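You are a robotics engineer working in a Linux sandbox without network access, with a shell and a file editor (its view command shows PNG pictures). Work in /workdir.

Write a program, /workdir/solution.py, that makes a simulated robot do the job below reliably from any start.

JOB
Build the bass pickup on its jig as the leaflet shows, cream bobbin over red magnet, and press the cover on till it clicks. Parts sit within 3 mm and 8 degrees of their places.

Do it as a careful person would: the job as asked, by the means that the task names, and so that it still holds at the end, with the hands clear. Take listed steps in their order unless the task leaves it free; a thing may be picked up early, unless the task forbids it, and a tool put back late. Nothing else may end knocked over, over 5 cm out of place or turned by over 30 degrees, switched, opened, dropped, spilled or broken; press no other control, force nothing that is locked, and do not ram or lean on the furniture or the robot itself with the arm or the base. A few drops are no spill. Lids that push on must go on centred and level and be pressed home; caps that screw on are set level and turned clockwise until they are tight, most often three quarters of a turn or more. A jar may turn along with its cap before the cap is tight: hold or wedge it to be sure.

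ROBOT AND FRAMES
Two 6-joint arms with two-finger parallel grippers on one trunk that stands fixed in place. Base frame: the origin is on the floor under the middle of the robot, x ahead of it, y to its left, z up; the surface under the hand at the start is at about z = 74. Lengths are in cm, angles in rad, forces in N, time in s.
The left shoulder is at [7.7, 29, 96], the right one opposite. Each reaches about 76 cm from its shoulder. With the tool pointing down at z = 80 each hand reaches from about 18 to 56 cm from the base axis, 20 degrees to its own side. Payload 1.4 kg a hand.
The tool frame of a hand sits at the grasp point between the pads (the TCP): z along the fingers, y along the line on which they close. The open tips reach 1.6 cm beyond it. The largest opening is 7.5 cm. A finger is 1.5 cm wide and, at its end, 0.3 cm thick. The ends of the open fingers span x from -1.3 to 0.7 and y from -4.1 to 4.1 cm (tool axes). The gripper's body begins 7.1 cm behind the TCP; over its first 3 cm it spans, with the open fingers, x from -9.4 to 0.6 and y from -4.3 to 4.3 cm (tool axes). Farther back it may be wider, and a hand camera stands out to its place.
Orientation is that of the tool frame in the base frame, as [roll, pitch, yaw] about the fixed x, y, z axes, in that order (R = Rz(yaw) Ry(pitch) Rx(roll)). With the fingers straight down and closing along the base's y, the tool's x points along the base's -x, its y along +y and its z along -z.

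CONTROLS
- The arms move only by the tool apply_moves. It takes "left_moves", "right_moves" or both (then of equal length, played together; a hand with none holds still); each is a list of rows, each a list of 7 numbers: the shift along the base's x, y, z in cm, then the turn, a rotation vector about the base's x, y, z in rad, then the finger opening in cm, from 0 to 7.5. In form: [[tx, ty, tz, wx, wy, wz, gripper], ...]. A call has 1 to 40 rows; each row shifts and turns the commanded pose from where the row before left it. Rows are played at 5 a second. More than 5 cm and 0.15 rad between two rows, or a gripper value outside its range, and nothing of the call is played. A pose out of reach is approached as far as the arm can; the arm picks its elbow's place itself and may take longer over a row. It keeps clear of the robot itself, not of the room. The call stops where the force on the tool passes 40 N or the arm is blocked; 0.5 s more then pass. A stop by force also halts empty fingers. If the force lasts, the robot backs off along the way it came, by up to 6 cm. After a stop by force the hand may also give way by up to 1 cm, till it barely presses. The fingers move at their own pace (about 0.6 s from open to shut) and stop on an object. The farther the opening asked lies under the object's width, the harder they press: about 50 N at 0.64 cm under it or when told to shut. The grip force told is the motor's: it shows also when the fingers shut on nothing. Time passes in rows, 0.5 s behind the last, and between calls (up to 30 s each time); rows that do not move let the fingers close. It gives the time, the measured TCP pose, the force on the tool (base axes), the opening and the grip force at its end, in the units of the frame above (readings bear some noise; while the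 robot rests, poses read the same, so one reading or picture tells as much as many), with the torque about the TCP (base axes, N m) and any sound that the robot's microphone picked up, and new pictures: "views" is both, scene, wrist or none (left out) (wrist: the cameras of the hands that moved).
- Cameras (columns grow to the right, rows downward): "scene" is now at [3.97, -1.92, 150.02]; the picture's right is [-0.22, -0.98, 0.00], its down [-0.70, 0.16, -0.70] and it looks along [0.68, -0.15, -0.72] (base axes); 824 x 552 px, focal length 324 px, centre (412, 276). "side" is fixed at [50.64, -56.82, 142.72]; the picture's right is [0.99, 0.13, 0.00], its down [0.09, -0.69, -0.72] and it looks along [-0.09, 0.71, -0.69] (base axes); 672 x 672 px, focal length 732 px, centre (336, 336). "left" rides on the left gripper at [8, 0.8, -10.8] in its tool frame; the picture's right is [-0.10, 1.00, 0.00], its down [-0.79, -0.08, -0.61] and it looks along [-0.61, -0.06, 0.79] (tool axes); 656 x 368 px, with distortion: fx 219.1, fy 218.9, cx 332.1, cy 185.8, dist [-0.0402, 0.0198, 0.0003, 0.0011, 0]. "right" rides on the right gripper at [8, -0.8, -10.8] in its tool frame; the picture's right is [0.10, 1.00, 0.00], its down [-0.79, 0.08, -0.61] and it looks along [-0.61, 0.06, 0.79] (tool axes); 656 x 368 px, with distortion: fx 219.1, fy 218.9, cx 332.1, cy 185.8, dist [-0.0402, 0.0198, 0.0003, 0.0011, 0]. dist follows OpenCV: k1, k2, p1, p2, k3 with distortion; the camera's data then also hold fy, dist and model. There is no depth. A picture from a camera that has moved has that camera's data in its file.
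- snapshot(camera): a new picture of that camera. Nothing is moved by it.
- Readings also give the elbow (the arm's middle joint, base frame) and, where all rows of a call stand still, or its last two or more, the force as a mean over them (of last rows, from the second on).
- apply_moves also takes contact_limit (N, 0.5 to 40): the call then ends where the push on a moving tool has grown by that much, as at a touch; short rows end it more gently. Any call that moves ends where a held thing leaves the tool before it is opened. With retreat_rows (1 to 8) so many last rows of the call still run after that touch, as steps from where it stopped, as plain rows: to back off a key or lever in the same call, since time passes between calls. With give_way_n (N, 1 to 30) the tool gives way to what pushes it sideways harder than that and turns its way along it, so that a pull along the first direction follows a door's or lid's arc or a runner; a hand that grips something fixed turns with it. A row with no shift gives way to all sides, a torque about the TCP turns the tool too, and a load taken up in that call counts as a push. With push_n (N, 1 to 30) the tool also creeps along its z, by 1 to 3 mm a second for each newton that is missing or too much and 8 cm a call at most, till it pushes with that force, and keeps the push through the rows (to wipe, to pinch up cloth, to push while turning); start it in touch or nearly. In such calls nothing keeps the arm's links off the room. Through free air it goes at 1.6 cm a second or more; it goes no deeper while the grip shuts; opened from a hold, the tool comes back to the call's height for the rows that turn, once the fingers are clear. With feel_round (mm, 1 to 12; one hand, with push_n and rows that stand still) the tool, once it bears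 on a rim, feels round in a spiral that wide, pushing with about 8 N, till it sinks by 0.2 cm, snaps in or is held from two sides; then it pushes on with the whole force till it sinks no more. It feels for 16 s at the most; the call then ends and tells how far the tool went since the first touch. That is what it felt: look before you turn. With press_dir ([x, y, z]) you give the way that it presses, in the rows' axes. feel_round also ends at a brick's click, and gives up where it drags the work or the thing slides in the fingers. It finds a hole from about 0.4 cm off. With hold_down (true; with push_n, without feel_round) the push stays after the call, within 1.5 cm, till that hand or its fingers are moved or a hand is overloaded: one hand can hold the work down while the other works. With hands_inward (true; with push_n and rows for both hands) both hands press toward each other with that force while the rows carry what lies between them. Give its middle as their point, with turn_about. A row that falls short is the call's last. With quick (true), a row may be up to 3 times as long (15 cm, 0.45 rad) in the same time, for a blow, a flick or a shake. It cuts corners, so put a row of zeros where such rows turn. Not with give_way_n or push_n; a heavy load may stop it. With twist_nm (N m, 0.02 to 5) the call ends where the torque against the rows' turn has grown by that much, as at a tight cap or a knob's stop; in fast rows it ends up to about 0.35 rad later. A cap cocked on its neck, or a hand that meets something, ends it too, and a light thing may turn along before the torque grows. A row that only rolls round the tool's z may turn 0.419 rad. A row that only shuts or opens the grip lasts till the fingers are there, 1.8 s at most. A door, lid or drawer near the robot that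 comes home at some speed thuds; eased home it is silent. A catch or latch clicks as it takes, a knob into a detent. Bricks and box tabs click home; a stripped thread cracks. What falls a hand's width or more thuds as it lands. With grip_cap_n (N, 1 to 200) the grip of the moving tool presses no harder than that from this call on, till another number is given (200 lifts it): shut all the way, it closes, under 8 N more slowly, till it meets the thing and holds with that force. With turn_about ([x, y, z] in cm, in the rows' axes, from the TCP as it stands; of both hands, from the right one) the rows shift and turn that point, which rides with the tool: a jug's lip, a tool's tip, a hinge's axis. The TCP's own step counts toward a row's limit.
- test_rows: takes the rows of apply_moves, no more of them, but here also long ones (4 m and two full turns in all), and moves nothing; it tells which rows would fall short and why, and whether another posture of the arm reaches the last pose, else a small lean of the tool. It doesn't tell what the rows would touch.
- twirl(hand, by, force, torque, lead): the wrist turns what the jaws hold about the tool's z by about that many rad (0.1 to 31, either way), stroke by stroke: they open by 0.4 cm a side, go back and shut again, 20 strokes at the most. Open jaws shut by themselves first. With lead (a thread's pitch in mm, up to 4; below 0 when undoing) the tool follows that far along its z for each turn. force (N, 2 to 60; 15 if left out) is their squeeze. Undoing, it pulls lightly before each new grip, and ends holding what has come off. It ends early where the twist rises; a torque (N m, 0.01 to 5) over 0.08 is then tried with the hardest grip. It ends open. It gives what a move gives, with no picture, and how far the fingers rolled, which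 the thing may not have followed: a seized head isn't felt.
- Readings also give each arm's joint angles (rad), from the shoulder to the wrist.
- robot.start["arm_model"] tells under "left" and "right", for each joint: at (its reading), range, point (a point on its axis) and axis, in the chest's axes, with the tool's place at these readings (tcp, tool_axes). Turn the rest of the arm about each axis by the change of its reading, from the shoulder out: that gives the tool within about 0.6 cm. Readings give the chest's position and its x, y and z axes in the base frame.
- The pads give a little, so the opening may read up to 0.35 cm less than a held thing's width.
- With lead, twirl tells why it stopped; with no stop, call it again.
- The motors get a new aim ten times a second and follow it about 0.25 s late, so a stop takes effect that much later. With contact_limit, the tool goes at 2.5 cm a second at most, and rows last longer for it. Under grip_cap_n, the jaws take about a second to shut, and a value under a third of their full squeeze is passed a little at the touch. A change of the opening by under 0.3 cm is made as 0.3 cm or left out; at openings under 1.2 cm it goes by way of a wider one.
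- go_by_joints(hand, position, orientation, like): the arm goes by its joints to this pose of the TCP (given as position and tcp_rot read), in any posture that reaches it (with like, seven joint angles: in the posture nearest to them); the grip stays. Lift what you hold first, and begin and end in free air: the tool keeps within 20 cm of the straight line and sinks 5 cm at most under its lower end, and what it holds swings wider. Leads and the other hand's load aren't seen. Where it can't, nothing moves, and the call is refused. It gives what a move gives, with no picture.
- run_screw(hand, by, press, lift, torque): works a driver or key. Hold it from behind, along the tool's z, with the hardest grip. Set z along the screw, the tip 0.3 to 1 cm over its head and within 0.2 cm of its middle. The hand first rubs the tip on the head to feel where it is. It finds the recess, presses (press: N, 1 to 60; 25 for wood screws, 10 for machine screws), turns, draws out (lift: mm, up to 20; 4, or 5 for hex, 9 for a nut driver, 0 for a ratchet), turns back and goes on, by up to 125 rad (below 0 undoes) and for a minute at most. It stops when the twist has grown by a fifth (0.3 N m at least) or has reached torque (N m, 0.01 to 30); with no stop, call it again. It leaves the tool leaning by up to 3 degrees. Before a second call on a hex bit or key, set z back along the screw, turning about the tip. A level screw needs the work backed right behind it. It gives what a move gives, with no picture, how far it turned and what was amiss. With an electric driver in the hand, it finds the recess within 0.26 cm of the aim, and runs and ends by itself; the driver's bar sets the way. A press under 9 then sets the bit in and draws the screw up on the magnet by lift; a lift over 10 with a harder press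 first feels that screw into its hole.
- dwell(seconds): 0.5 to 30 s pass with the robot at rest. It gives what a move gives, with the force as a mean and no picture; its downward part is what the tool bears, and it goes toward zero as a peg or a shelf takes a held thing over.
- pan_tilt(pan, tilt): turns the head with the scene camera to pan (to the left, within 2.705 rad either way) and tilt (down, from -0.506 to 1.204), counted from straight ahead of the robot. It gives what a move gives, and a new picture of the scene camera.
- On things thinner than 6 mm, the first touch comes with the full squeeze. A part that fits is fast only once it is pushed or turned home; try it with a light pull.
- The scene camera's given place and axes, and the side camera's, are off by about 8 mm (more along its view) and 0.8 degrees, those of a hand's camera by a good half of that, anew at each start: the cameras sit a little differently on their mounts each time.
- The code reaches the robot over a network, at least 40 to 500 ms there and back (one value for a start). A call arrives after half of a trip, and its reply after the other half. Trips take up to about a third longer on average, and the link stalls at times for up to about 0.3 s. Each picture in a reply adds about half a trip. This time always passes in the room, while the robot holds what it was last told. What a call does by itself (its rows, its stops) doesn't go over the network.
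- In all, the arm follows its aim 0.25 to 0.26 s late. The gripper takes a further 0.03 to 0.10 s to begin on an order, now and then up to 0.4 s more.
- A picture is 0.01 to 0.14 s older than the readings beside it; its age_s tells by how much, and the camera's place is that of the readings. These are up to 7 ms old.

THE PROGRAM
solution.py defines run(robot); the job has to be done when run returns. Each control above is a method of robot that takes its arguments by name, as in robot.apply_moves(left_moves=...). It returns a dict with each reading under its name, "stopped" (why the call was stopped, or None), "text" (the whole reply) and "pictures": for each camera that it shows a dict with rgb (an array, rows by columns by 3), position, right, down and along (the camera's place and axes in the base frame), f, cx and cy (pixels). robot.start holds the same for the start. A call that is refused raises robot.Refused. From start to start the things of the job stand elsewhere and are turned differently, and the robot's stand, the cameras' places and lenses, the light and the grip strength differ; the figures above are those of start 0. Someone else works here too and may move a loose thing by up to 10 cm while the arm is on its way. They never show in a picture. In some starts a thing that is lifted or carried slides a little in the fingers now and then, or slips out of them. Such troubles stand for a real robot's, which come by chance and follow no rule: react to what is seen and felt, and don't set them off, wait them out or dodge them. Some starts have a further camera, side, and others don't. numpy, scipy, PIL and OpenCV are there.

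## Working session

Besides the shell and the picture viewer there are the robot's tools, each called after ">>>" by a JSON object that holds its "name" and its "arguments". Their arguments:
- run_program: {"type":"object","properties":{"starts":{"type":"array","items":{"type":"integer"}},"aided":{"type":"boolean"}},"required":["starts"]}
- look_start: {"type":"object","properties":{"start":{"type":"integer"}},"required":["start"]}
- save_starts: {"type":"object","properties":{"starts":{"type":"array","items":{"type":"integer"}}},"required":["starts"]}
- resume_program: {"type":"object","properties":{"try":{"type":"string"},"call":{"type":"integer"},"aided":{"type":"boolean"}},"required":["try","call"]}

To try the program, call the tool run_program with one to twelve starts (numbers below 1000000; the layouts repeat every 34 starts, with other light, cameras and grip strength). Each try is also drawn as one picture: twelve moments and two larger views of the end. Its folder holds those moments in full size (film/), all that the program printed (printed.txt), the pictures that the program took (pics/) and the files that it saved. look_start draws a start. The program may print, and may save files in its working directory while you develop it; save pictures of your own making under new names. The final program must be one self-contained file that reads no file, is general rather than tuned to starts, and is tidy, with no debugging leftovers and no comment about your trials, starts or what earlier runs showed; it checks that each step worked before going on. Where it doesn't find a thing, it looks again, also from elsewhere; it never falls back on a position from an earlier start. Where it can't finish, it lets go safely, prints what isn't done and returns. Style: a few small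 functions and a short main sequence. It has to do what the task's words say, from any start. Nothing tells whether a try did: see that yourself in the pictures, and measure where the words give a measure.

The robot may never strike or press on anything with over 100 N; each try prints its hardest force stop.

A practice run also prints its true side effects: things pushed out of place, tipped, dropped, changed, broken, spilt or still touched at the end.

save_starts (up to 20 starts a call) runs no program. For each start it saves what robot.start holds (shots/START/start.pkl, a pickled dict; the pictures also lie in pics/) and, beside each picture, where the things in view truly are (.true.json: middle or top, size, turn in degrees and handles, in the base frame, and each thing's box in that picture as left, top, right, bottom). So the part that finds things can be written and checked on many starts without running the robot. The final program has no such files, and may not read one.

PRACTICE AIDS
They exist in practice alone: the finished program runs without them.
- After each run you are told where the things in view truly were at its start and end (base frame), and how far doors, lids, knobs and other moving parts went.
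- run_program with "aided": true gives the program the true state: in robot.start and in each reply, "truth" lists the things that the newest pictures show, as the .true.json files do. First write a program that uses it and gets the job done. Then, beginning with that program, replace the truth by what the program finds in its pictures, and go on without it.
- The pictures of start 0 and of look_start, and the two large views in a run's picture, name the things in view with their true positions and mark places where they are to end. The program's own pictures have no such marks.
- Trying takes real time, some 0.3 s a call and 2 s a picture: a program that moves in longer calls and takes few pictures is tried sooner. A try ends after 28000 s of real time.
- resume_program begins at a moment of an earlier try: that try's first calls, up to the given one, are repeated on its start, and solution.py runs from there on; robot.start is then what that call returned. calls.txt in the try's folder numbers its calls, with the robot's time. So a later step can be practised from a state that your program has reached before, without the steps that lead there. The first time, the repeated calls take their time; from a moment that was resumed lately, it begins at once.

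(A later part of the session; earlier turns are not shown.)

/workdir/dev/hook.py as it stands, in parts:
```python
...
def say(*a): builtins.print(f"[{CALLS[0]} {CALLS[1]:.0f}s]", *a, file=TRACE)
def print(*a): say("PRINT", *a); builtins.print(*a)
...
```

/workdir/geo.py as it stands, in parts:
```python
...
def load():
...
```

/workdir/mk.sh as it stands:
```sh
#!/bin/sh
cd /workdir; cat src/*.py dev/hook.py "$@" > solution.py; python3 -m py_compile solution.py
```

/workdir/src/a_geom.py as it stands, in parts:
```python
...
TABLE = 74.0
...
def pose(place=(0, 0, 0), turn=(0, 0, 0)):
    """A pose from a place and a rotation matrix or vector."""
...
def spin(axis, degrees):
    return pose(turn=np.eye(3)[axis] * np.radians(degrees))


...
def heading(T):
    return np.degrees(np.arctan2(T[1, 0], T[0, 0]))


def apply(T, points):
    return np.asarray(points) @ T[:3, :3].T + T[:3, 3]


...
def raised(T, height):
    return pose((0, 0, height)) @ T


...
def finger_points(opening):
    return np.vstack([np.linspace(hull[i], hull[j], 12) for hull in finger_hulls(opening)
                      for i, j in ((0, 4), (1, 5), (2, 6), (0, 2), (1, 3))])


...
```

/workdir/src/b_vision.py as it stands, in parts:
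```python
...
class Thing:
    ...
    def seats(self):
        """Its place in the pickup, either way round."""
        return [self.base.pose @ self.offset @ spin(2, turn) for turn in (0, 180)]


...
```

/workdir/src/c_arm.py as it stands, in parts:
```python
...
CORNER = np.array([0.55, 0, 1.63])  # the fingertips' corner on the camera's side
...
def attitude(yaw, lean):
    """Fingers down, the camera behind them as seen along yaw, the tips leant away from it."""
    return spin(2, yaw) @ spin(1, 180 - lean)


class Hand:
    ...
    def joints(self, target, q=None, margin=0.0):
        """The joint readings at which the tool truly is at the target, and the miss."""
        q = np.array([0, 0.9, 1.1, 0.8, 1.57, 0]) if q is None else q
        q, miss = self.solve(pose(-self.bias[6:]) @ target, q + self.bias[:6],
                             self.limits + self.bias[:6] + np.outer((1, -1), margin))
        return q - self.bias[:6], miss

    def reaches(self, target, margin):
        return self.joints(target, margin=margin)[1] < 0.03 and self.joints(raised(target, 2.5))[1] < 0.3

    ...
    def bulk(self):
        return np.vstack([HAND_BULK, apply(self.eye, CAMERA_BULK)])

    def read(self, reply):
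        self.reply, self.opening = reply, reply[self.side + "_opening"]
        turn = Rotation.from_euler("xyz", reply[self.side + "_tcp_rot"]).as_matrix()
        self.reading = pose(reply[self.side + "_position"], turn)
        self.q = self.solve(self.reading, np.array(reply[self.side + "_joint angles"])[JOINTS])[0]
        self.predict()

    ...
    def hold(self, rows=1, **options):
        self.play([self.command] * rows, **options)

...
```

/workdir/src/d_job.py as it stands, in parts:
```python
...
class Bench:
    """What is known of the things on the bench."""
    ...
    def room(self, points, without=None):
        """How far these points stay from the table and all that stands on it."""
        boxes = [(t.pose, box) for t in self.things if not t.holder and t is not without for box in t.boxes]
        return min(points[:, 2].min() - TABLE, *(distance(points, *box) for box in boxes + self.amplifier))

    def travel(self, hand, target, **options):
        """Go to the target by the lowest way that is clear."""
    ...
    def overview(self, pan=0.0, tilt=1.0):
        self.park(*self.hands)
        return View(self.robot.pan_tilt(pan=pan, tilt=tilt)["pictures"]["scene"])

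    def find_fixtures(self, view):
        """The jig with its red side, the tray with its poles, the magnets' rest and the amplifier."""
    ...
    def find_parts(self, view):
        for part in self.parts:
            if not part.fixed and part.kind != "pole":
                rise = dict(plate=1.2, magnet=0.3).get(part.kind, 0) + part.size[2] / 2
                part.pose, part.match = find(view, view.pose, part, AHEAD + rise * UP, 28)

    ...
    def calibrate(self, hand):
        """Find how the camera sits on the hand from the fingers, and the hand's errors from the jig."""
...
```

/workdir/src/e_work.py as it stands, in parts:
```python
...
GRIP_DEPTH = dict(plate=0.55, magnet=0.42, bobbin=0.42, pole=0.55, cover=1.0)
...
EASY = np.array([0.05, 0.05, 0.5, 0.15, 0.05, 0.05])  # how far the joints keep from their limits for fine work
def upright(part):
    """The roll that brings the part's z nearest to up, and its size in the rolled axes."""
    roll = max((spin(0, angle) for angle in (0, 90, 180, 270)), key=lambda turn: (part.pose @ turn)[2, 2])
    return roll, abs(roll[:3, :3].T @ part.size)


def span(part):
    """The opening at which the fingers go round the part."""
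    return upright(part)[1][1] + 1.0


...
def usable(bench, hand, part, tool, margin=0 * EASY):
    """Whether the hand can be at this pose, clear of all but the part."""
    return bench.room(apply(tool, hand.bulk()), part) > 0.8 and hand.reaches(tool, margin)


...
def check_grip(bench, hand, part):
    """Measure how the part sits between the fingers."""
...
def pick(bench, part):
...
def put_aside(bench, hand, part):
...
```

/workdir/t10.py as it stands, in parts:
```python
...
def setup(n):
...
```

```bash
cd /workdir && cat src/e_work.py dev/hook.py t10.py sim0.py ov.py
```

```text
# ---------------------------------------------------------------- planning

GRIP_DEPTH = dict(plate=0.55, magnet=0.42, bobbin=0.42, pole=0.55, cover=1.0)
# Heights over the seat: where a part is clear of all, where its landing aims, and below which it is in.
LANDING = dict(plate=(1.0, 0.75, 0.7), magnet=(1.35, 0.1, 0.22), bobbin=(0.75, 0.55, 0.58), pole=(1.3, 0.9, 0.9), cover=(2.4, 1.5, 1.4))
EASY = np.array([0.05, 0.05, 0.5, 0.15, 0.05, 0.05])  # how far the joints keep from their limits for fine work


def upright(part):
    """The roll that brings the part's z nearest to up, and its size in the rolled axes."""
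    roll = max((spin(0, angle) for angle in (0, 90, 180, 270)), key=lambda turn: (part.pose @ turn)[2, 2])
    return roll, abs(roll[:3, :3].T @ part.size)


def span(part):
    """The opening at which the fingers go round the part."""
    return upright(part)[1][1] + 1.0


def grasps(part, askew=False):
    """Poses of the tool in the part's frame, the best first."""
    roll, size = upright(part)
    offsets = [0] if part.kind == "pole" else [0, 0.6, -0.6, 1.2, -1.2, 1.8, -1.8] + [2.6, -2.6] * askew
    slants = [(0, 0)] + askew * [(s * a, t * b) for a, b in ((0, 12), (20, 12), (0, 24)) for s in (1, -1)[:1 + bool(a)] for t in (1, -1)]
    options = sorted(product((0, 180), range(-10, 50, 5), offsets, slants),
                     key=lambda o: abs(o[1] - 32) / 12 + abs(o[2]) + abs(o[3][0]) / 6 + abs(o[3][1]) / 4)
    return [roll @ spin(2, turn) @ pose((along, 0, size[2] / 2 - GRIP_DEPTH[part.kind])) @ spin(0, cant)
            @ attitude(skew, lean) @ pose(-CORNER) for turn, lean, along, (skew, cant) in options]


def usable(bench, hand, part, tool, margin=0 * EASY):
    """Whether the hand can be at this pose, clear of all but the part."""
    return bench.room(apply(tool, hand.bulk()), part) > 0.8 and hand.reaches(tool, margin)


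def spare_places(bench, part):
    """Free places on the table before the jig; a part on its edge is set down aslant, to fall flat."""
    margin = frame_points(part.size[0] + 3, part.size[1] + 5, 0.1)
    spots = [bench.jig.pose @ pose((y, x, part.size[2] / 2 - 1)) for x, y in product((17, 21, 13, 25), (2, -4, -10, 8))]
    free = [T for T in spots if bench.room(apply(raised(T, 0.3), margin), part) > 0.25]
    on_edge = part.holder.opening < part.size[1] - 0.35 if part.holder else tilt(part.pose) > 45
    lies = [pose((0, 0, 0.4)) @ spin(0, roll) for roll in (48, -48, 132, -132)] if on_edge else [np.eye(4)]
    return [T @ spin(2, turn) @ lie for T in free[:3] for turn in (0, 180) for lie in lies]


def plan(bench, part, hands):
    """A hand and a grasp that bring the part to its seat or, failing that, to a spare place."""
    ways = [(part.seats(), False)] * bool(tilt(part.pose) < 45) + [(spare_places(bench, part), True)] * (part.kind != "cover")
    fingers = finger_points(span(part))
    for goals, askew in ways:
        for grasp, hand in product(grasps(part, askew and part.kind == "magnet"), hands):
            tool = part.pose @ grasp
            if (bench.room(np.maximum(apply(tool, fingers), (-99, -99, TABLE + 0.2)), part) > 0.1 and usable(bench, hand, part, tool)
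                    and any(usable(bench, hand, part, T @ grasp, EASY) for T in goals)):
                return hand, grasp
    return None, None


# ---------------------------------------------------------------- handling

SNUG = doubt(0.05, 0.03, 0.05, 0.5, 1.0, 0.5)
SLID = doubt(0.35, 0.04, 0.35, 0.7, 6.0, 0.7)


def misfit(part):
    """How far the part is from its seat: sideways, the height of its highest corner, and its turn."""
    T = part.holder.pose @ part.pose if part.holder else part.pose
    seat = max(part.seats(), key=lambda S: S[:3, 0] @ T[:3, 0])
    moved = apply(T, part.hull) - apply(seat, part.hull)
    return gap(seat, T)[:2], moved[:, 2].max(), np.degrees(norm(gap(seat, T)[3:]))


def check_grip(bench, hand, part):
    """Measure how the part sits between the fingers."""
    if hand.opening < part.size[1:].min() * 0.5 or hand.view is None:
        raise Mishap("it is not in the hand")
    usual = part.match
    bench.look(hand, part, SNUG, [(part.pose, SLID)])
    if part.match < 0.75 * usual:
        steps = RNG.multivariate_normal(np.zeros(6), np.diag([0.6, 0, 0.6, 0, 0.25, 0]) ** 2, 14)
        bench.look(hand, part, SNUG, [(nudge(part.pose, step), SLID) for step in steps])


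def approach(bench, part):
    """Hover over the part, measure it, and choose the hand and the grasp."""
    hands = bench.hands
    for _ in range(3):
        hand, grasp = plan(bench, part, hands)
        if hand is None:
            raise Mishap("no grasp reaches it")
        hover = raised(part.pose @ grasp, 3.5)
        if len(hands) == 1 and norm(gap(hand.pose, hover) * (1, 1, 1, 5, 5, 5)) < 3:
            return hand, grasp
        bench.park(*(h for h in bench.hands if h is not hand))
        bench.travel(hand, hover, grip=span(part), look=True)
        if part.kind == "magnet":
            bench.look(hand, bench.rest, doubt(0.4, 0.4, 0, 0, 0, 3))
        if not bench.spot(hand, part):
            raise Mishap("it is not where it was seen")
        hands = [hand]
    raise Mishap("it does not stay put")


def pick(bench, part):
    hand, grasp = approach(bench, part)
    hand.ease(raised(part.pose @ grasp, GRIP_DEPTH[part.kind] + 0.8), 0.4, grip=span(part))
    if not bench.look(hand, part, doubt(0.1, 0.1, 0.1, 2, 2, 1.5)):
        raise Mishap("it is not where it was seen")
    hand.ease(part.pose @ grasp, 0.11, lift=0.8)
    part.pose, part.holder = inv(hand.pose) @ part.pose, hand
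    part.pose[1, 3] = 0
    hand.hold(4, grip=0)
    hand.rise(2.2, look=True)
    check_grip(bench, hand, part)
    return hand


def release(hand, part, opening):
    """Take the strain off the arm, open the fingers and draw them up."""
    part.pose, part.holder = hand.pose @ part.pose, None
    hand.play([hand.q + hand.sag] * 2)
    hand.hold(2, grip=opening)
    hand.rise(2.5, look=True)


def put_aside(bench, hand, part):
    places = [T for T in spare_places(bench, part) if usable(bench, hand, part, T @ inv(part.pose))]
    if not places:
        raise Mishap("no place to set it down")
    tool = min(places, key=lambda T: tilt(T @ inv(part.pose) @ spin(0, 180))) @ inv(part.pose)
    bench.travel(hand, raised(tool, 2.5))
    hand.settle(raised(tool, 0.2), force=1.5)
    release(hand, part, hand.opening + 1.5)


def insert(bench, hand, part):
    """Land the part on its place again and again, till it slips in. False if it never does."""
    sides = [k for k, T in enumerate(part.seats()) if usable(bench, hand, part, T @ inv(part.pose))]
    if not sides:
        return False

    def aim(height, stray=(0, 0)):
        return pose((*stray, height)) @ part.seats()[sides[0]] @ inv(part.pose)

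    clear, low, home = LANDING[part.kind]
    bench.travel(hand, aim(clear + 2), look=True)
    check_grip(bench, hand, part)
    lead = np.zeros(2)
    for attempt in range(12):
        stray = RNG.normal(0, 0.012 * attempt, 2)
        hand.ease(aim(clear + 0.6, stray + lead), 0.25)
        if attempt == 0:
            hand.hold(look=True)
            check_grip(bench, hand, part)
        hand.settle(aim(low, stray + lead), force=2, lift=clear + 0.5 - low, look=True)
        check_grip(bench, hand, part)
        if part.base is not bench.jig:
            bench.look(hand, part.base, doubt(0.02, 0.02, 0, 0, 0, 0.2))
        aside, height, _ = misfit(part)
        if norm(aside) < 0.2 and height < home:
            return True
        lead = np.clip(lead - 0.4 * (aside - stray), -0.2, 0.2)
    hand.rise(2)
    return False


def press(bench, hand, part, force):
    """Push on the part's middle with the shut fingertips."""
    tool = next(T for T in (raised(part.pose @ g, GRIP_DEPTH[part.kind]) for g in grasps(part)) if usable(bench, hand, part, T))
    hand.ease(raised(tool, 1), 0.3, grip=0)
    hand.settle(tool, force=force)
    hand.play([hand.q + hand.sag] * 2)
    hand.rise(2.5, look=True)


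def is_seated(bench, hand, part):
    if not bench.look(hand, part, doubt(0.1, 0.1, 0.25, 3, 3, 1.5)):
        return False
    aside, height, turn = misfit(part)
    return norm(aside) < 0.25 and abs(height) < 0.2 and (turn < 5 or part.kind == "pole")


def fasten(part):
    """From now on the part is a landmark."""
    seat = part.seats()[0]
    yaw = heading(seat) + (heading(part.pose) - heading(seat) + 90) % 180 - 90
    part.pose, part.fixed = level(*part.pose[:2, 3], seat[2, 3], yaw), True


def install(bench, part):
    for attempt in range(6):
        try:
            hand = pick(bench, part)
            if not insert(bench, hand, part):
                put_aside(bench, hand, part)
                continue
            release(hand, part, hand.opening + 0.65)
            if is_seated(bench, hand, part) or press(bench, hand, part, 6 if part.kind != "cover" else 20) or is_seated(bench, hand, part):
                fasten(part)
                return True
        except Mishap as mishap:
            print(part.name, mishap)
            return False
    return False


def run(robot):
    bench = Bench(robot)
    view = bench.overview()
    bench.find_fixtures(view)
    bench.find_parts(view)
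    for hand in bench.hands:
        bench.park(*(h for h in bench.hands if h is not hand))
        bench.calibrate(hand)
    before = bench.tray.pose
    bench.tray.fixed = bench.look(hand, bench.tray, doubt(0.5, 0.5, 0, 0, 0, 3))
    for pole in bench.poles:
        pole.pose = bench.tray.pose @ inv(before) @ pole.pose
    for part in bench.parts:
        if not install(bench, part):
            break
    bench.park(*bench.hands)


# ---- development hooks
import pickle, time, sys, copy, builtins
np.set_printoptions(precision=2, suppress=True, linewidth=200)
TRACE = open("trace.txt", "w", buffering=1)
DEG = np.array([1, 1, 1, 57.3, 57.3, 57.3])
CALLS = [0, 0.0]
NPIC = dict(left=0, right=0, scene=0)
def say(*a): builtins.print(f"[{CALLS[0]} {CALLS[1]:.0f}s]", *a, file=TRACE)
def print(*a): say("PRINT", *a); builtins.print(*a)
class Spy:
    def __init__(s, r): s.r = r; s.start = r.start; s.Refused = r.Refused; s.truth = {}
    def __getattr__(s, n):
        def f(**k):
            o = getattr(s.r, n)(**k); CALLS[0] += 1; CALLS[1] = o.get("time", CALLS[1])
            odd = [l for l in o["text"].split("\n") if not l.startswith(("time:", "left", "right", "chest", "head pan", "stops so far"))]
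            if o["stopped"] or odd: say("  !", n, o["stopped"], " | ".join(odd)[:400])
            for c in o.get("pictures") or {}: NPIC[c] = NPIC.get(c, 0) + 1
            if "truth" in o and o.get("pictures"): pickle.dump((CALLS[0], o["truth"]), open("truth.pkl", "ab"))
            return o
        return f
def off(part):
    T = part.holder.pose @ part.pose if part.holder else part.pose
    return gap(max(part.seats(), key=lambda S: S[:3, 0] @ T[:3, 0]), T) * DEG
def snap(b, hand):
    return dict(eye=hand.eye, opening=hand.opening, bias=hand.bias, bias_cov=hand.bias_cov, q=hand.q, sag=hand.sag,
                things=[(t.name, t.kind, t.pose, t.holder and t.holder.side, t.fixed) for t in b.things])
_fit, LAST = fit, []
def fit(*a): r = _fit(*a); LAST.append(r); return r
_orient, NOTE = Bench.orient, [""]
def orient(b, hand, guess=None):
    before, h0 = snap(b, hand), hand.pose; LAST.clear()
    r = _orient(b, hand, guess)
    NOTE[0] = f"[{' '.join(f'{f.match:.2f}/{f.seen}' for f in LAST)} dh {norm(gap(h0, hand.pose)[:3]):.2f}]"
    pickle.dump(dict(call=CALLS[0], side=hand.side, pic=NPIC[hand.side], thing=0, before=before, after=snap(b, hand)), open("fits.pkl", "ab"))
    if guess is not None: say("  cal", hand.side, NOTE[0], hand.bias[:6] * 1e3, hand.bias[6:])
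    return r
_look = Bench.look
def look(b, hand, thing, *a, **k):
    if hand.view is None: hand.hold(look=True)
    if not hand.view.used: b.orient(hand)
    before, p0 = snap(b, hand), thing.pose; LAST.clear()
    r = _look(b, hand, thing, *a, **k)
    pickle.dump(dict(call=CALLS[0], side=hand.side, pic=NPIC[hand.side], thing=b.things.index(thing), before=before, after=snap(b, hand), args=(a, k)), open("fits.pkl", "ab"))
    if thing.fixed and r: return r
    near = thing.base is not None and thing.base.fixed and norm(off(thing)[:2]) < 2
    d = gap(p0, thing.pose) * DEG
    say(f"  {hand.side[0]} {thing.name}{'*' if thing.holder else ''} {thing.match:.2f}#{[f.match for f in LAST].index(thing.match)} {NOTE[0]} d {norm(d[:3]):.2f}/{norm(d[3:]):.1f}",
        f"OFF{off(thing).round(2)} F{hand.reply[hand.side + '_wrist_force'][2]}" if near else "" if thing.holder else f"at{thing.pose[:3, 3]} {heading(thing.pose):.0f} {tilt(thing.pose):.0f}")
    NOTE[0] = ""
    return r
Bench.look, Bench.orient = look, orient
def traced(name, show=lambda r, *a: r):
    f = globals()[name]
    def g(*a, **k):
        try: r = f(*a, **k)
        except Mishap as e: say(name, "MISHAP", e); raise
        say(name, next((x.name for x in a if isinstance(x, Thing)), ""), show(r, *a))
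        return r
    globals()[name] = g
def showplan(r, b, part, *a):
    H, g = r
    if H is None: return None
    T = part.pose @ g
    return f"{H.side} tilt {180 - tilt(T):.0f} yaw {np.degrees(np.arctan2(-T[0, 1], T[1, 1])):.0f} at {apply(g, CORNER)} q {np.degrees(H.joints(T)[0]).round()}"
traced("plan", showplan)
traced("pick", lambda H, b, part: f"open {H.opening} corner {apply(inv(part.pose), CORNER)}")
for n in "put_aside insert press is_seated install".split(): traced(n)
_run = run
def run(robot):
    t0 = time.process_time()
    try: _run(Spy(robot))
    except Exception:
        import traceback; say(traceback.format_exc()); raise
    finally: say("END cpu", round(time.process_time() - t0), "pics", NPIC)
exec(open('sim0.py').read())
import time,sys
from PIL import Image
NM=dict(plate='brass base plate',red='red bar magnet',blue='blue bar magnet',cream='cream bobbin',black='black bobbin',cover='bass pickup cover')
def setup(n):
    b=Bench(Fake(n));tr=[]
    for cam in('scene','side','left','right'):tr+=json.load(open(f'shots/{n}/pics/000_{cam}.true.json'))['things']
    tr={t['name']:t for t in tr}
    b.jig.pose=level(53.5,-1,75,90);b.tray.pose=level(54,-16,74.575,0)
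    b.amplifier=[(pose((52.5,41,74)),x) for x in BOXES['amplifier']];b.rest.pose=level(52.7,14.25,74.15,90)
    for pole, place in zip(b.poles, product((-5.4, -1.8, 1.8, 5.4), (-1.9, 1.9), [0.925])):pole.pose = level(*apply(b.tray.pose, place),25)
    for p in b.parts:
        if p.name in NM:
            t=tr[NM[p.name]];p.pose=level(*t['centre'],t['yaw']);p.tl=t['tilt']
            if p.kind=='plate':p.pose[2,3]=75.325
            if t['tilt']>60:p.pose=p.pose@spin(0,90)
    return b
def desc(part,H,g):
    if H is None:return 'NONE'
    T=part.pose@g;c=apply(g,CORNER)
    return f"{H.side[0]}{180-tilt(T):.0f}/{c[0]:.1f}/{np.degrees(np.arctan2(-T[0,1],T[1,1])):.0f}"
if __name__=='__main__':
  for n in range(int(sys.argv[1]),34,2):
    b=setup(n);s='';t0=time.time()
    for p in b.parts:
        if p.kind in('magnet','cover') or n==0:
            H,g=plan(b,p,b.hands)
            direct=H is not None and tilt(p.pose)<45 and any(usable(b,H,p,T@g) for T in p.seats())
            s+=f" {p.name[:3]} {desc(p,H,g)}{'' if direct else '*'}"
        p.pose=p.seats()[0];p.fixed=True
    print(n,s,round(time.time()-t0),flush=True)
import pickle,glob,re,json
for f in sorted(glob.glob('src/*.py')):exec(open(f).read())
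np.set_printoptions(precision=2,suppress=True,linewidth=200)
class Fake:
    def __init__(s,n):s.start=pickle.load(open(f'shots/{n}/start.pkl','rb'))
# ov.py zoom crop cols run:start call... : overlay of logged looks (negative call: no overlay)
import sys,os
exec(open('sim0.py').read())
from PIL import Image
def fits(d):
    L=[];f=open(d+'/fits.pkl','rb')
    try:
        while 1:L.append(pickle.load(f))
    except EOFError:pass
    for s in L:s['dir']=d
    return L
def pic(s,side=None,k=None):
    p=sorted(glob.glob(f"{s['dir']}/pics/*_{side or s['side']}.png"))[k or s['pic']]
    j=json.load(open(p[:-3]+'json'));j['rgb']=np.array(Image.open(p).convert('RGB'));return View(j)
B0=Fake(0)
def rebuild(s,when='after'):
    b=Bench(B0);x=s[when];H=b.hands[s['side']=='right']
    H.bias=x['bias'];H.q=x['q'];H.bias_cov=x.get('bias_cov',H.bias_cov*0+np.diag(np.r_[BACKLASH,.03,.03,.03])**2);H.predict()
    H.eye=x['eye'];H.opening=x['opening'];H.view=pic(s)
    for t,(n,k,p,h,st) in zip(b.things,x['things']):t.pose,t.fixed=p,st;t.holder=h and b.hands[h=='right']
    return b,H,b.things[s['thing']]
def draw(b,H,th,z=1,crop=None,gain=1):
    v=H.view;im=cv2.resize(np.clip(v.image*gain,0,255).astype(np.uint8)[...,::-1],None,fx=z,fy=z,interpolation=cv2.INTER_CUBIC)
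    for t in th:
        P,uv,_,ok=trace(v,b.visible(H,t,t.pose),H.sees(t)@t.pose)
        for u in uv[ok]:cv2.circle(im,tuple(np.round(((u+.5)*z-.5)*16).astype(int)),12,(0,255,0) if t is not th[-1] else (255,0,255),-1,cv2.LINE_AA,4)
    if crop:x0,y0,x1,y1=[int(c*z) for c in crop];im=im[y0:y1,x0:x1]
    return im.copy()
def sheet(ims,cols,out='m0.png'):
    while len(ims)%cols:ims.append(0*ims[0])
    cv2.imwrite(out,np.vstack([np.hstack(ims[i:i+cols]) for i in range(0,len(ims),cols)]))
if __name__=='__main__':
    z=float(sys.argv[1]);crop=None if sys.argv[2]=='-' else list(map(int,sys.argv[2].split(',')));ims=[]
    for a in sys.argv[4:]:
        if not a.lstrip('-').isdigit():d='runs/'+a.replace(':','_start');L=fits(d);continue
        S=[x for x in L if x['call']==abs(int(a))];b,H,t=rebuild(S[-1]);t=b.things[max(x['thing'] for x in S)]
        im=draw(b,H,[x for x in b.things if x.fixed and x is not t]+[t] if int(a)>0 else [],z,crop);cv2.putText(im,a,(3,14),0,.5,(0,255,0),1);ims.append(im)
    sheet(ims,int(sys.argv[3]))
```

```bash
cd /workdir && cat > t17.py <<'EOF'
exec(open('t10.py').read().split("if __name__")[0])
for n in map(int,sys.argv[1:]):
    b=setup(n)
    for p in b.parts[:-1]:p.pose=p.seats()[0];p.fixed=True
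    p=b.parts[-1];print(n,p.pose[:3,3],heading(p.pose))
    fingers=finger_points(span(p))
    for H in b.hands:
      for turn in (0,180):
        s=''
        for lean in range(-10,60,5):
            g=spin(2,turn)@pose((0,0,p.size[2]/2-1))@attitude(0,lean)@pose(-CORNER)
            tool=p.pose@g
            s+=' %d:'%lean+('f' if b.room(np.maximum(apply(tool, fingers), (-99, -99, TABLE + 0.2)), p) > 0.1 else '-')+('b' if b.room(apply(tool,H.bulk()),p)>.8 else '-')+('r' if H.reaches(tool,0*EASY) else '-')
            s+='/'+''.join(('b' if b.room(apply(T@g,H.bulk()),p)>.8 else '-')+('E' if H.reaches(T@g,EASY) else 'r' if H.reaches(T@g,0*EASY) else '-') for T in p.seats())
        print(H.side[0],turn,s)
EOF
python3 t17.py 0 2 6
```

```text
0 [63.1 11.3 75. ] -88.0
l 0  -10:fb-/b-b- -5:fb-/b-b- 0:fb-/b-b- 5:fb-/b-b- 10:fb-/b-b- 15:fb-/b-b- 20:fb-/b-b- 25:fb-/b-b- 30:fb-/b-br 35:fb-/b-bE 40:fb-/b-bE 45:fb-/b-bE 50:fb-/b-bE 55:f--/b-bE
l 180  -10:fb-/b-b- -5:fb-/b-b- 0:fb-/b-b- 5:fb-/b-b- 10:fb-/b-b- 15:fb-/b-b- 20:fb-/b-b- 25:fb-/b-b- 30:fb-/brb- 35:fb-/bEb- 40:fb-/bEb- 45:fb-/bEb- 50:fb-/bEb- 55:f--/bEb-
r 0  -10:fb-/b-br -5:fb-/b-b- 0:fb-/b-b- 5:fb-/b-b- 10:fb-/b-b- 15:fb-/b-b- 20:fb-/b-b- 25:fb-/brb- 30:fb-/bEb- 35:fb-/bEb- 40:fb-/bEb- 45:fb-/bEb- 50:fb-/bEb- 55:f--/bEb-
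r 180  -10:fb-/brb- -5:fb-/b-b- 0:fb-/b-b- 5:fb-/b-b- 10:fb-/b-b- 15:fb-/b-b- 20:fb-/b-b- 25:fb-/b-br 30:fb-/b-bE 35:fb-/b-bE 40:fb-/b-bE 45:fb-/b-bE 50:fb-/b-bE 55:f--/b-bE
2 [60.7 15.8 75. ] -97.0
l 0  -10:fb-/b-b- -5:fb-/b-b- 0:fb-/b-b- 5:fb-/b-b- 10:fb-/b-b- 15:fb-/b-b- 20:fb-/b-b- 25:fb-/b-b- 30:fb-/b-br 35:fb-/b-bE 40:fb-/b-bE 45:fb-/b-bE 50:fb-/b-bE 55:f--/b-bE
l 180  -10:fb-/b-b- -5:fb-/b-b- 0:fb-/b-b- 5:fb-/b-b- 10:fb-/b-b- 15:fb-/b-b- 20:fb-/b-b- 25:fb-/b-b- 30:fb-/brb- 35:f--/bEb- 40:f--/bEb- 45:f--/bEb- 50:f--/bEb- 55:f--/bEb-
r 0  -10:fb-/b-br -5:fb-/b-b- 0:fb-/b-b- 5:fb-/b-b- 10:fb-/b-b- 15:fb-/b-b- 20:fb-/b-b- 25:fb-/brb- 30:fb-/bEb- 35:fb-/bEb- 40:fb-/bEb- 45:fb-/bEb- 50:fb-/bEb- 55:f--/bEb-
r 180  -10:fb-/brb- -5:fb-/b-b- 0:fb-/b-b- 5:fb-/b-b- 10:fb-/b-b- 15:fb-/b-b- 20:fb-/b-b- 25:fb-/b-br 30:fb-/b-bE 35:fb-/b-bE 40:fb-/b-bE 45:f--/b-bE 50:f--/b-bE 55:f--/b-bE
6 [62.3 15.9 75. ] -88.0
l 0  -10:fb-/b-b- -5:fb-/b-b- 0:fb-/b-b- 5:fb-/b-b- 10:fb-/b-b- 15:fb-/b-b- 20:fb-/b-b- 25:fb-/b-b- 30:fb-/b-br 35:fb-/b-bE 40:fb-/b-bE 45:fb-/b-bE 50:fb-/b-bE 55:f--/b-bE
l 180  -10:fb-/b-b- -5:fb-/b-b- 0:fb-/b-b- 5:fb-/b-b- 10:fb-/b-b- 15:fb-/b-b- 20:fb-/b-b- 25:fb-/b-b- 30:fb-/brb- 35:fb-/bEb- 40:fb-/bEb- 45:fb-/bEb- 50:fb-/bEb- 55:f--/bEb-
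r 0  -10:fb-/b-br -5:fb-/b-b- 0:fb-/b-b- 5:fb-/b-b- 10:fb-/b-b- 15:fb-/b-b- 20:fb-/b-b- 25:fb-/brb- 30:fb-/bEb- 35:fb-/bEb- 40:fb-/bEb- 45:fb-/bEb- 50:fb-/bEb- 55:f--/bEb-
r 180  -10:fb-/brb- -5:fb-/b-b- 0:fb-/b-b- 5:fb-/b-b- 10:fb-/b-b- 15:fb-/b-b- 20:fb-/b-b- 25:fb-/b-br 30:fb-/b-bE 35:fb-/b-bE 40:fb-/b-bE 45:fb-/b-bE 50:fb-/b-bE 55:f--/b-bE
```

```bash
cd /workdir && cat > t17.py <<'EOF'
exec(open('t10.py').read().split("if __name__")[0])
for n in map(int,sys.argv[1:]):
    b=setup(n)
    p=b.parts[-1];print(n,p.pose[:3,3],heading(p.pose), np.degrees(b.hands[0].limits))
    for H in b.hands[:1]:
      for turn in (0,180):
        for lean in range(0,60,10):
            g=spin(2,turn)@pose((0,0,p.size[2]/2-1))@attitude(0,lean)@pose(-CORNER)
            tool=p.pose@g
            q,m=H.joints(tool)
            print(H.side[0],turn,lean,np.degrees(q).round(),round(m,2),round(H.joints(raised(tool,2.5))[1],2))
EOF
python3 t17.py 0 2; cat t11.py; python3 -c "
import pickle,numpy as np
s=pickle.load(open('/workdir/shots/0/start.pkl','rb'))
for k,v in s['arm_model']['left'].items():print(k,v)"
```

```text
0 [63.1 11.3 75. ] -88.0 [[-142.27  -82.27   13.46  -83.99    7.73 -115.14]
 [ 167.27  112.27  163.54   83.99  172.27  115.14]]
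l 0 0 [ 22.  84.  13.  68.  90. -68.] 13.46 13.22
l 0 10 [ 20.  83.  13.  68.  81. -68.] 13.87 13.6
l 0 20 [ 17.  92.  13.  72.  71. -69.] 2.32 10.51
l 0 30 [ 14.  89.  13.  67.  62. -69.] 1.72 1.83
l 0 40 [ 11.  88.  13.  64.  52. -70.] 1.24 1.32
l 0 50 [  8.  88.  14.  60.  42. -71.] 0.86 0.92
l 180 0 [ 14.  85.  16.  70.  90. 107.] 2.44 2.61
l 180 10 [ 17.  95.  13.  83.  99. 109.] 2.89 3.02
l 180 20 [ 19.  83.  17.  71. 108. 110.] 4.03 4.05
l 180 30 [ 22.  84.  18.  71. 117. 111.] 4.71 4.74
l 180 40 [ 25.  84.  18.  71. 126. 111.] 5.46 5.5
l 180 50 [ 27.  85.  19.  70. 135. 110.] 6.26 6.3
2 [60.7 15.8 75. ] -97.0 [[-142.27  -82.27   13.46  -83.99    7.73 -115.14]
 [ 167.27  112.27  163.54   83.99  172.27  115.14]]
l 0 0 [ 19.  85.  13.  75.  90. -79.] 5.84 6.64
l 0 10 [ 16.  87.  13.  77.  80. -81.] 1.4 1.54
l 0 20 [ 13.  86.  13.  76.  70. -83.] 1.17 1.3
l 0 30 [ 10.  84.  15.  74.  60. -85.] 1.05 1.17
l 0 40 [  7.  86.  15.  74.  50. -88.] 1.06 1.15
l 0 50 [  4.  87.  15.  74.  40. -90.] 1.19 1.25
l 180 0 [10. 87. 13. 78. 90. 93.] 1.17 1.3
l 180 10 [ 13.  87.  13.  80. 100.  96.] 1.35 1.49
l 180 20 [ 16.  84.  15.  77. 110.  98.] 1.67 1.82
l 180 30 [ 19.  84.  16.  77. 119. 101.] 2.14 2.24
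l 180 40 [ 22.  85.  16.  78. 128. 103.] 2.7 2.84
l 180 50 [ 25.  86.  16.  78. 137. 104.] 3.35 3.36
exec(open('t10.py').read().split("if __name__")[0])
for n,name in((16,'blue'),(28,'blue'),(7,'blue'),(4,'cover'),(25,'cover'),(31,'cover')):
    b=setup(n)
    for p in b.parts:
        if p.name==name:break
        p.pose=p.seats()[0];p.seated=True
    print(n,name,p.pose[:3,3],heading(p.pose),p.tl)
    for H in b.hands:
      for turn in(0,180):
        s=''
        for lean in range(-20,55,10):
            roll,size=upright(p)
            g=roll @ spin(2, turn) @ pose((0, 0, size[2] / 2 - .4)) @ attitude(0, lean) @ pose(-CORNER)
            T=p.pose@g;s+=f' {lean}:{b.room(apply(T,H.bulk()),[p]):.1f}/{H.joints(T)[1]:.1f}/{H.joints(raised(T,3))[1]:.1f}'
        if H.side=='left' or name=='cover':print('  ',desc(p,H,g),s)
at [0.54035, 0.26826, 0.0, 1.58371, 1.31249, 1.56155, 0.53285]
range [[-2.58309, 3.01942], [-1.53589, 2.05949], [0.0, 0.0], [0.03491, 3.05433], [-1.53589, 1.53589], [0.03491, 3.10669], [-2.05949, 2.05949]]
point [[6.0, 30.0, -4.09], [7.71, 28.97, 0.0], [7.71, 28.97, 0.0], [13.71, 25.37, 25.46], [35.33, 12.4, 24.42], [38.57, 10.46, 16.93], [35.09, 12.5, 13.49]]
axis [[0.0, 0.0, -1.0], [0.5145, 0.8575, 0.0], [0.0, 0.0, 0.0], [0.5145, 0.8575, 0.0], [0.5145, 0.8575, 0.0], [0.8573, -0.5144, -0.023], [0.0244, -0.0039, 0.9997]]
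slides [False, False, False, False, False, False, False]
tcp [30.38, 12.59, 0.51]
tool_axes [[-0.9997, 0.0075, 0.0244], [0.0076, 1.0, 0.0037], [-0.0244, 0.0039, -0.9997]]
```

View /workdir/start0/pics/000_side.png

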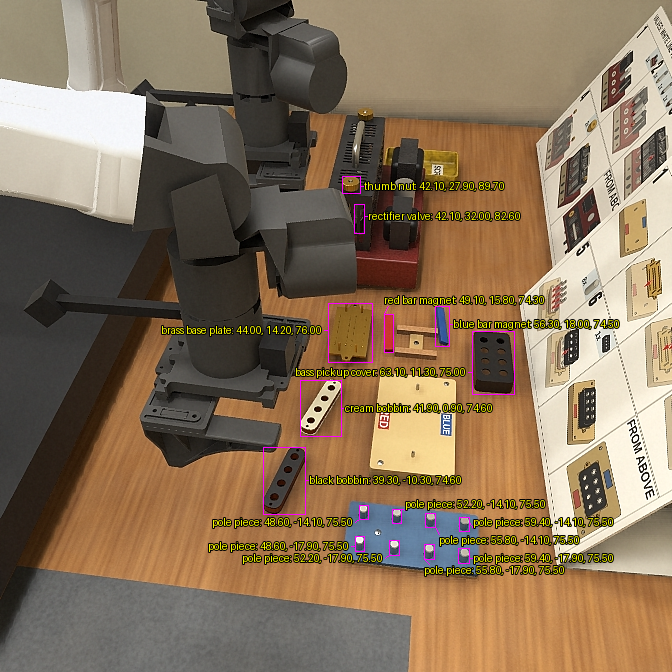

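```bash
cd /workdir && python3 - <<'EOF'
import re
p='src/e_work.py';s=open(p).read()
s=s.replace("pole=0.55, cover=1.0)","pole=0.55, cover=0.36)")
s=s.replace('''    return upright(part)[1][1] + 1.0
''','''    return 5.6 if part.kind == "cover" else upright(part)[1][1] + 1.0
''')
s=s.replace('''    roll, size = upright(part)
    offsets =''','''    roll, size = upright(part)
    if part.kind == "cover":  # too far off to be spanned from the side: the fingertips go into two of its holes
        return [spin(2, turn) @ pose((0, row, size[2] / 2 - GRIP_DEPTH["cover"])) @ attitude(90, lean) @ pose(-CORNER)
                for lean, row, turn in product((42, 47, 36), (1.1, -1.1), (0, 180))]
    offsets =''')
open(p,'w').write(s)
EOF
(python3 t10.py 0 > /tmp/e.txt &) ; python3 t10.py 1 > /tmp/o.txt; sleep 5; cat /tmp/e.txt /tmp/o.txt | sort -n | cut -c1-220; ls dev; cat > dev/xc.py <<'EOF'
def _run(robot):
    bench = Bench(robot)
    view = bench.overview()
    bench.find_fixtures(view)
    bench.find_parts(view)
    hand = bench.hands[0]
    bench.calibrate(hand)
    part = bench.parts[-1]
    hand = pick(bench, part)
    bench.travel(hand, raised(part.seats()[0], 4) @ inv(part.pose) if usable(bench, hand, part, raised(part.seats()[0], 4) @ inv(part.pose)) else raised(part.seats()[1], 4) @ inv(part.pose), look=True)
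    check_grip(bench, hand, part)
    for k in range(3):
        hand.hold(10, look=True)
        check_grip(bench, hand, part)
        say(hand.opening, hand.reply["left_grasp_force"])
    put_aside(bench, hand, part)
EOF
./mk.sh dev/xc.py
```

```text
0  pla r30/0.0/90 red l15/1.2/94* blu l30/0.0/-84 cre l30/0.0/-107 bla r35/0.0/77 pol r30/0.0/25 pol r30/0.0/25 pol r30/0.0/25 pol r30/0.0/25 pol r30/0.0/25 pol r30/0.0/25 pol r30/0.0/25 pol r30/0.0/25 cov l42/0.0/2 2
1  red l15/0.0/97* blu l40/0.0/-92 cov l42/0.0/2 1
2  red l30/1.2/85 blu l40/0.0/-92 cov l42/0.0/-7 0
3  red l15/0.0/94* blu l30/0.0/-90* cov l42/0.0/7 2
4  red l20/0.0/91* blu l40/0.0/-89 cov l42/0.0/-14 1
5  red l25/0.0/90 blu l40/0.0/-88 cov l42/0.0/16 2
6  red r35/0.0/94* blu l40/0.0/-92 cov l42/0.0/2 0
7  red l20/0.0/93* blu l15/0.0/95* cov l42/0.0/-7 4
8  red l25/0.0/90 blu l40/0.0/-90 cov l42/0.0/21 2
9  red l30/0.0/86 blu l40/-0.6/-91 cov l42/0.0/5 0
10  red l25/-1.8/92 blu l30/0.0/-99 cov l42/0.0/4 3
11  red r35/1.2/84 blu l25/0.0/-81* cov l42/0.0/11 1
12  red l15/0.0/94* blu l40/0.0/-93 cov l42/0.0/4 2
13  red r30/1.2/88 blu l35/-1.2/-83 cov l42/0.0/-5 0
14  red l20/0.0/91* blu l40/0.0/-89 cov NONE* 2
15  red l30/0.0/82 blu l40/0.0/-90 cov l42/0.0/14 0
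16  red l25/0.0/90 blu l5/-0.6/-74* cov l42/0.0/1 4
17  red l10/0.0/95* blu l40/0.0/-94 cov l42/0.0/5 1
18  red l30/0.0/87 blu l40/1.2/-90 cov l42/0.0/14 0
19  red l30/0.0/80 blu l40/0.0/-95 cov l42/0.0/-4 0
20  red r35/0.0/87* blu l30/0.0/-88 cov l42/0.0/7 3
21  red l20/0.0/90* blu l40/0.0/-90 cov l42/0.0/-1 1
22  red l30/0.0/-97 blu l40/0.0/-92 cov NONE* 0
23  red l20/0.0/90* blu l35/-1.2/-88 cov l42/0.0/9 2
24  red l15/-1.8/96* blu l40/0.0/-93 cov l42/0.0/2 1
25  red l20/0.0/92* blu l40/0.0/-90 cov l42/0.0/-27 2
26  red l20/0.0/90* blu l10/0.6/-78* cov l42/0.0/4 2
27  red l30/0.0/89 blu l40/0.0/-90 cov l42/0.0/-1 0
29  red l15/-1.8/96* blu l30/0.0/-88* cov l42/0.0/-13 1
31  red l30/1.2/82 blu l40/1.8/-93 cov l42/0.0/-11 0
33  red l30/-1.2/89 blu l30/0.0/-85 cov l42/0.0/1 1
e1.py
e2.py
e3.py
e4.py
e5.py
hook.py
kin0.py
lib0.py
vis0.py
x1.py
x2.py
```

>>> {"name": "run_program", "arguments": {"starts": [0,25,31]}}

```text
start 0: the program crashed; ended at 27 s after 10 calls; force stops 0; side effects: none; picture: runs/012_start0/film.png
truly, at the start (base frame, cm): brass base plate middle [44.0, 14.2, 76.0], turned -90.0 degrees; red bar magnet middle [49.1, 15.8, 74.3], turned -86.0 degrees; cream bobbin middle [41.9, 0.9, 74.6], turned -107.0 degrees; blue bar magnet middle [56.3, 18.0, 74.5], turned -84.0 degrees; black bobbin middle [39.3, -10.3, 74.6], turned -103.0 degrees; pole piece middle [48.6, -14.1, 75.5], turned -90.0 degrees; pole piece middle [48.6, -17.9, 75.5], turned -90.0 degrees; pole piece middle [52.2, -14.1, 75.5], turned -90.0 degrees; pole piece middle [52.2, -17.9, 75.5], turned -90.0 degrees; pole piece middle [55.8, -14.1, 75.5], turned -90.0 degrees; pole piece middle [55.8, -17.9, 75.5], turned -90.0 degrees; pole piece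 middle [59.4, -14.1, 75.5], turned -90.0 degrees; pole piece middle [59.4, -17.9, 75.5], turned -90.0 degrees; bass pickup cover middle [63.1, 11.3, 75.0], turned -88.0 degrees; thumb nut middle [42.1, 27.9, 89.7], turned -90.0 degrees; rectifier valve middle [42.1, 32.0, 82.6], turned -90.0 degrees
truly, at the end (base frame, cm): brass base plate middle [44.0, 14.2, 76.0], turned -90.0 degrees; red bar magnet middle [49.1, 15.8, 74.3], turned -86.0 degrees; cream bobbin middle [41.9, 0.9, 74.6], turned -107.0 degrees; blue bar magnet middle [56.3, 18.0, 74.5], turned -84.0 degrees; black bobbin middle [39.3, -10.3, 74.6], turned -103.0 degrees; pole piece middle [48.6, -14.1, 75.5], turned -90.0 degrees; pole piece middle [48.6, -17.9, 75.5], turned -90.0 degrees; pole piece middle [52.2, -14.1, 75.5], turned -90.0 degrees; pole piece middle [52.2, -17.9, 75.5], turned -90.0 degrees; pole piece middle [55.8, -14.1, 75.5], turned -90.0 degrees; pole piece middle [55.8, -17.9, 75.5], turned -90.0 degrees; pole piece middle [59.4, -14.1, 75.5], turned -90.0 degrees; pole piece middle [59.4, -17.9, 75.5], turned -90.0 degrees; bass pickup cover middle [63.1, 11.3, 75.0], turned -88.0 degrees; leaflet middle [77.8, 4.3, 87.3], turned -88.0 degrees; thumb nut middle [42.1, 27.9, 89.7], turned -90.0 degrees
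Traceback (most recent call last):
  File "solution.py", line 1008, in run
    try: _run(Spy(robot))
         ~~~~^^^^^^^^^^^^
  File "solution.py", line 1020, in _run
    hand = pick(bench, part)
  File "solution.py", line 992, in g
    try: r = f(*a, **k)
             ~^^^^^^^^^
  File "solution.py", line 818, in pick
    hand, grasp = approach(bench, part)
                  ~~~~~~~~^^^^^^^^^^^^^
  File "solution.py", line 812, in approach
    raise Mishap("it is not where it was seen")
<run_path>.Mishap: it is not where it was seen

start 25: the program crashed; ended at 26 s after 10 calls; force stops 0; side effects: none; picture: runs/012_start25/film.png
truly, at the start (base frame, cm): brass base plate middle [44.0, 14.2, 76.0], turned -90.0 degrees; red bar magnet middle [51.0, 13.9, 75.2], turned -88.0 degrees; cream bobbin middle [42.3, 0.2, 74.6], turned -96.0 degrees; blue bar magnet middle [55.1, 14.2, 75.2], turned -90.0 degrees; black bobbin middle [34.9, 0.1, 74.6], turned -120.0 degrees; pole piece middle [48.6, -14.1, 75.5], turned -90.0 degrees; pole piece middle [48.6, -17.9, 75.5], turned -90.0 degrees; pole piece middle [52.2, -14.1, 75.5], turned -90.0 degrees; pole piece middle [52.2, -17.9, 75.5], turned -90.0 degrees; pole piece middle [55.8, -14.1, 75.5], turned -90.0 degrees; pole piece middle [55.8, -17.9, 75.5], turned -90.0 degrees; pole piece middle [59.4, -14.1, 75.5], turned -90.0 degrees; pole piece middle [59.4, -17.9, 75.5], turned -90.0 degrees; bass pickup cover middle [64.9, 8.9, 75.0], turned -117.0 degrees; thumb nut middle [42.1, 48.1, 89.7], turned -90.0 degrees; valve cage middle [42.1, 38.0, 86.0], turned -90.0 degrees
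truly, at the end (base frame, cm): brass base plate middle [44.0, 14.2, 76.0], turned -90.0 degrees; red bar magnet middle [51.0, 13.9, 75.2], turned -88.0 degrees; cream bobbin middle [42.3, 0.2, 74.6], turned -96.0 degrees; blue bar magnet middle [55.1, 14.2, 75.2], turned -90.0 degrees; black bobbin middle [34.9, 0.1, 74.6], turned -120.0 degrees; pole piece middle [48.6, -14.1, 75.5], turned -90.0 degrees; pole piece middle [48.6, -17.9, 75.5], turned -90.0 degrees; pole piece middle [52.2, -14.1, 75.5], turned -90.0 degrees; pole piece middle [52.2, -17.9, 75.5], turned -90.0 degrees; pole piece middle [55.8, -14.1, 75.5], turned -90.0 degrees; pole piece middle [55.8, -17.9, 75.5], turned -90.0 degrees; pole piece middle [59.4, -14.1, 75.5], turned -90.0 degrees; pole piece middle [59.4, -17.9, 75.5], turned -90.0 degrees; bass pickup cover middle [64.9, 8.9, 75.0], turned -117.0 degrees; leaflet middle [81.9, 4.2, 87.3], turned -91.0 degrees; thumb nut middle [42.1, 27.9, 89.7], turned -90.0 degrees
Traceback (most recent call last):
  File "solution.py", line 1008, in run
    try: _run(Spy(robot))
         ~~~~^^^^^^^^^^^^
  File "solution.py", line 1020, in _run
    hand = pick(bench, part)
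  File "solution.py", line 992, in g
    try: r = f(*a, **k)
             ~^^^^^^^^^
  File "solution.py", line 818, in pick
    hand, grasp = approach(bench, part)
                  ~~~~~~~~^^^^^^^^^^^^^
  File "solution.py", line 812, in approach
    raise Mishap("it is not where it was seen")
<run_path>.Mishap: it is not where it was seen

start 31: the program crashed; ended at 27 s after 10 calls; force stops 0; side effects: none; picture: runs/012_start31/film.png
truly, at the start (base frame, cm): brass base plate middle [44.0, 14.2, 76.0], turned -90.0 degrees; red bar magnet middle [49.3, 16.3, 74.3], turned -98.0 degrees; cream bobbin middle [42.1, -0.8, 74.6], turned -122.0 degrees; blue bar magnet middle [56.8, 16.3, 74.3], turned -93.0 degrees; black bobbin middle [43.1, -16.7, 74.6], turned -95.0 degrees; pole piece middle [48.6, -14.1, 75.5], turned -90.0 degrees; pole piece middle [48.6, -17.9, 75.5], turned -90.0 degrees; pole piece middle [52.2, -14.1, 75.5], turned -90.0 degrees; pole piece middle [52.2, -17.9, 75.5], turned -90.0 degrees; pole piece middle [55.8, -14.1, 75.5], turned -90.0 degrees; pole piece middle [55.8, -17.9, 75.5], turned -90.0 degrees; pole piece middle [59.4, -14.1, 75.5], turned -90.0 degrees; pole piece middle [59.4, -17.9, 75.5], turned -90.0 degrees; bass pickup cover middle [67.5, 14.1, 75.0], turned -101.0 degrees; thumb nut middle [42.1, 27.9, 89.7], turned -90.0 degrees; flannel middle [35.5, -53.4, 76.0], its own corners [[31.9, -41.4, 74.2], [35.3, -52.5, 74.1], [46.6, -61.9, 75.8], [30.9, -51.9, 74.2]], 24% lying open
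truly, at the end (base frame, cm): brass base plate middle [44.0, 14.2, 76.0], turned -90.0 degrees; red bar magnet middle [49.3, 16.3, 74.3], turned -98.0 degrees; cream bobbin middle [42.1, -0.8, 74.6], turned -122.0 degrees; blue bar magnet middle [56.8, 16.3, 74.3], turned -93.0 degrees; black bobbin middle [43.1, -16.7, 74.6], turned -95.0 degrees; pole piece middle [48.6, -14.1, 75.5], turned -90.0 degrees; pole piece middle [48.6, -17.9, 75.5], turned -90.0 degrees; pole piece middle [52.2, -14.1, 75.5], turned -90.0 degrees; pole piece middle [52.2, -17.9, 75.5], turned -90.0 degrees; pole piece middle [55.8, -14.1, 75.5], turned -90.0 degrees; pole piece middle [55.8, -17.9, 75.5], turned -90.0 degrees; pole piece middle [59.4, -14.1, 75.5], turned -90.0 degrees; pole piece middle [59.4, -17.9, 75.5], turned -90.0 degrees; bass pickup cover middle [67.5, 14.1, 75.0], turned -101.0 degrees; leaflet middle [77.5, -15.0, 87.3], turned -103.0 degrees; thumb nut middle [42.1, 27.9, 89.7], turned -90.0 degrees
Traceback (most recent call last):
  File "solution.py", line 1008, in run
    try: _run(Spy(robot))
         ~~~~^^^^^^^^^^^^
  File "solution.py", line 1020, in _run
    hand = pick(bench, part)
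  File "solution.py", line 992, in g
    try: r = f(*a, **k)
             ~^^^^^^^^^
  File "solution.py", line 818, in pick
    hand, grasp = approach(bench, part)
                  ~~~~~~~~^^^^^^^^^^^^^
  File "solution.py", line 812, in approach
    raise Mishap("it is not where it was seen")
<run_path>.Mishap: it is not where it was seen
```

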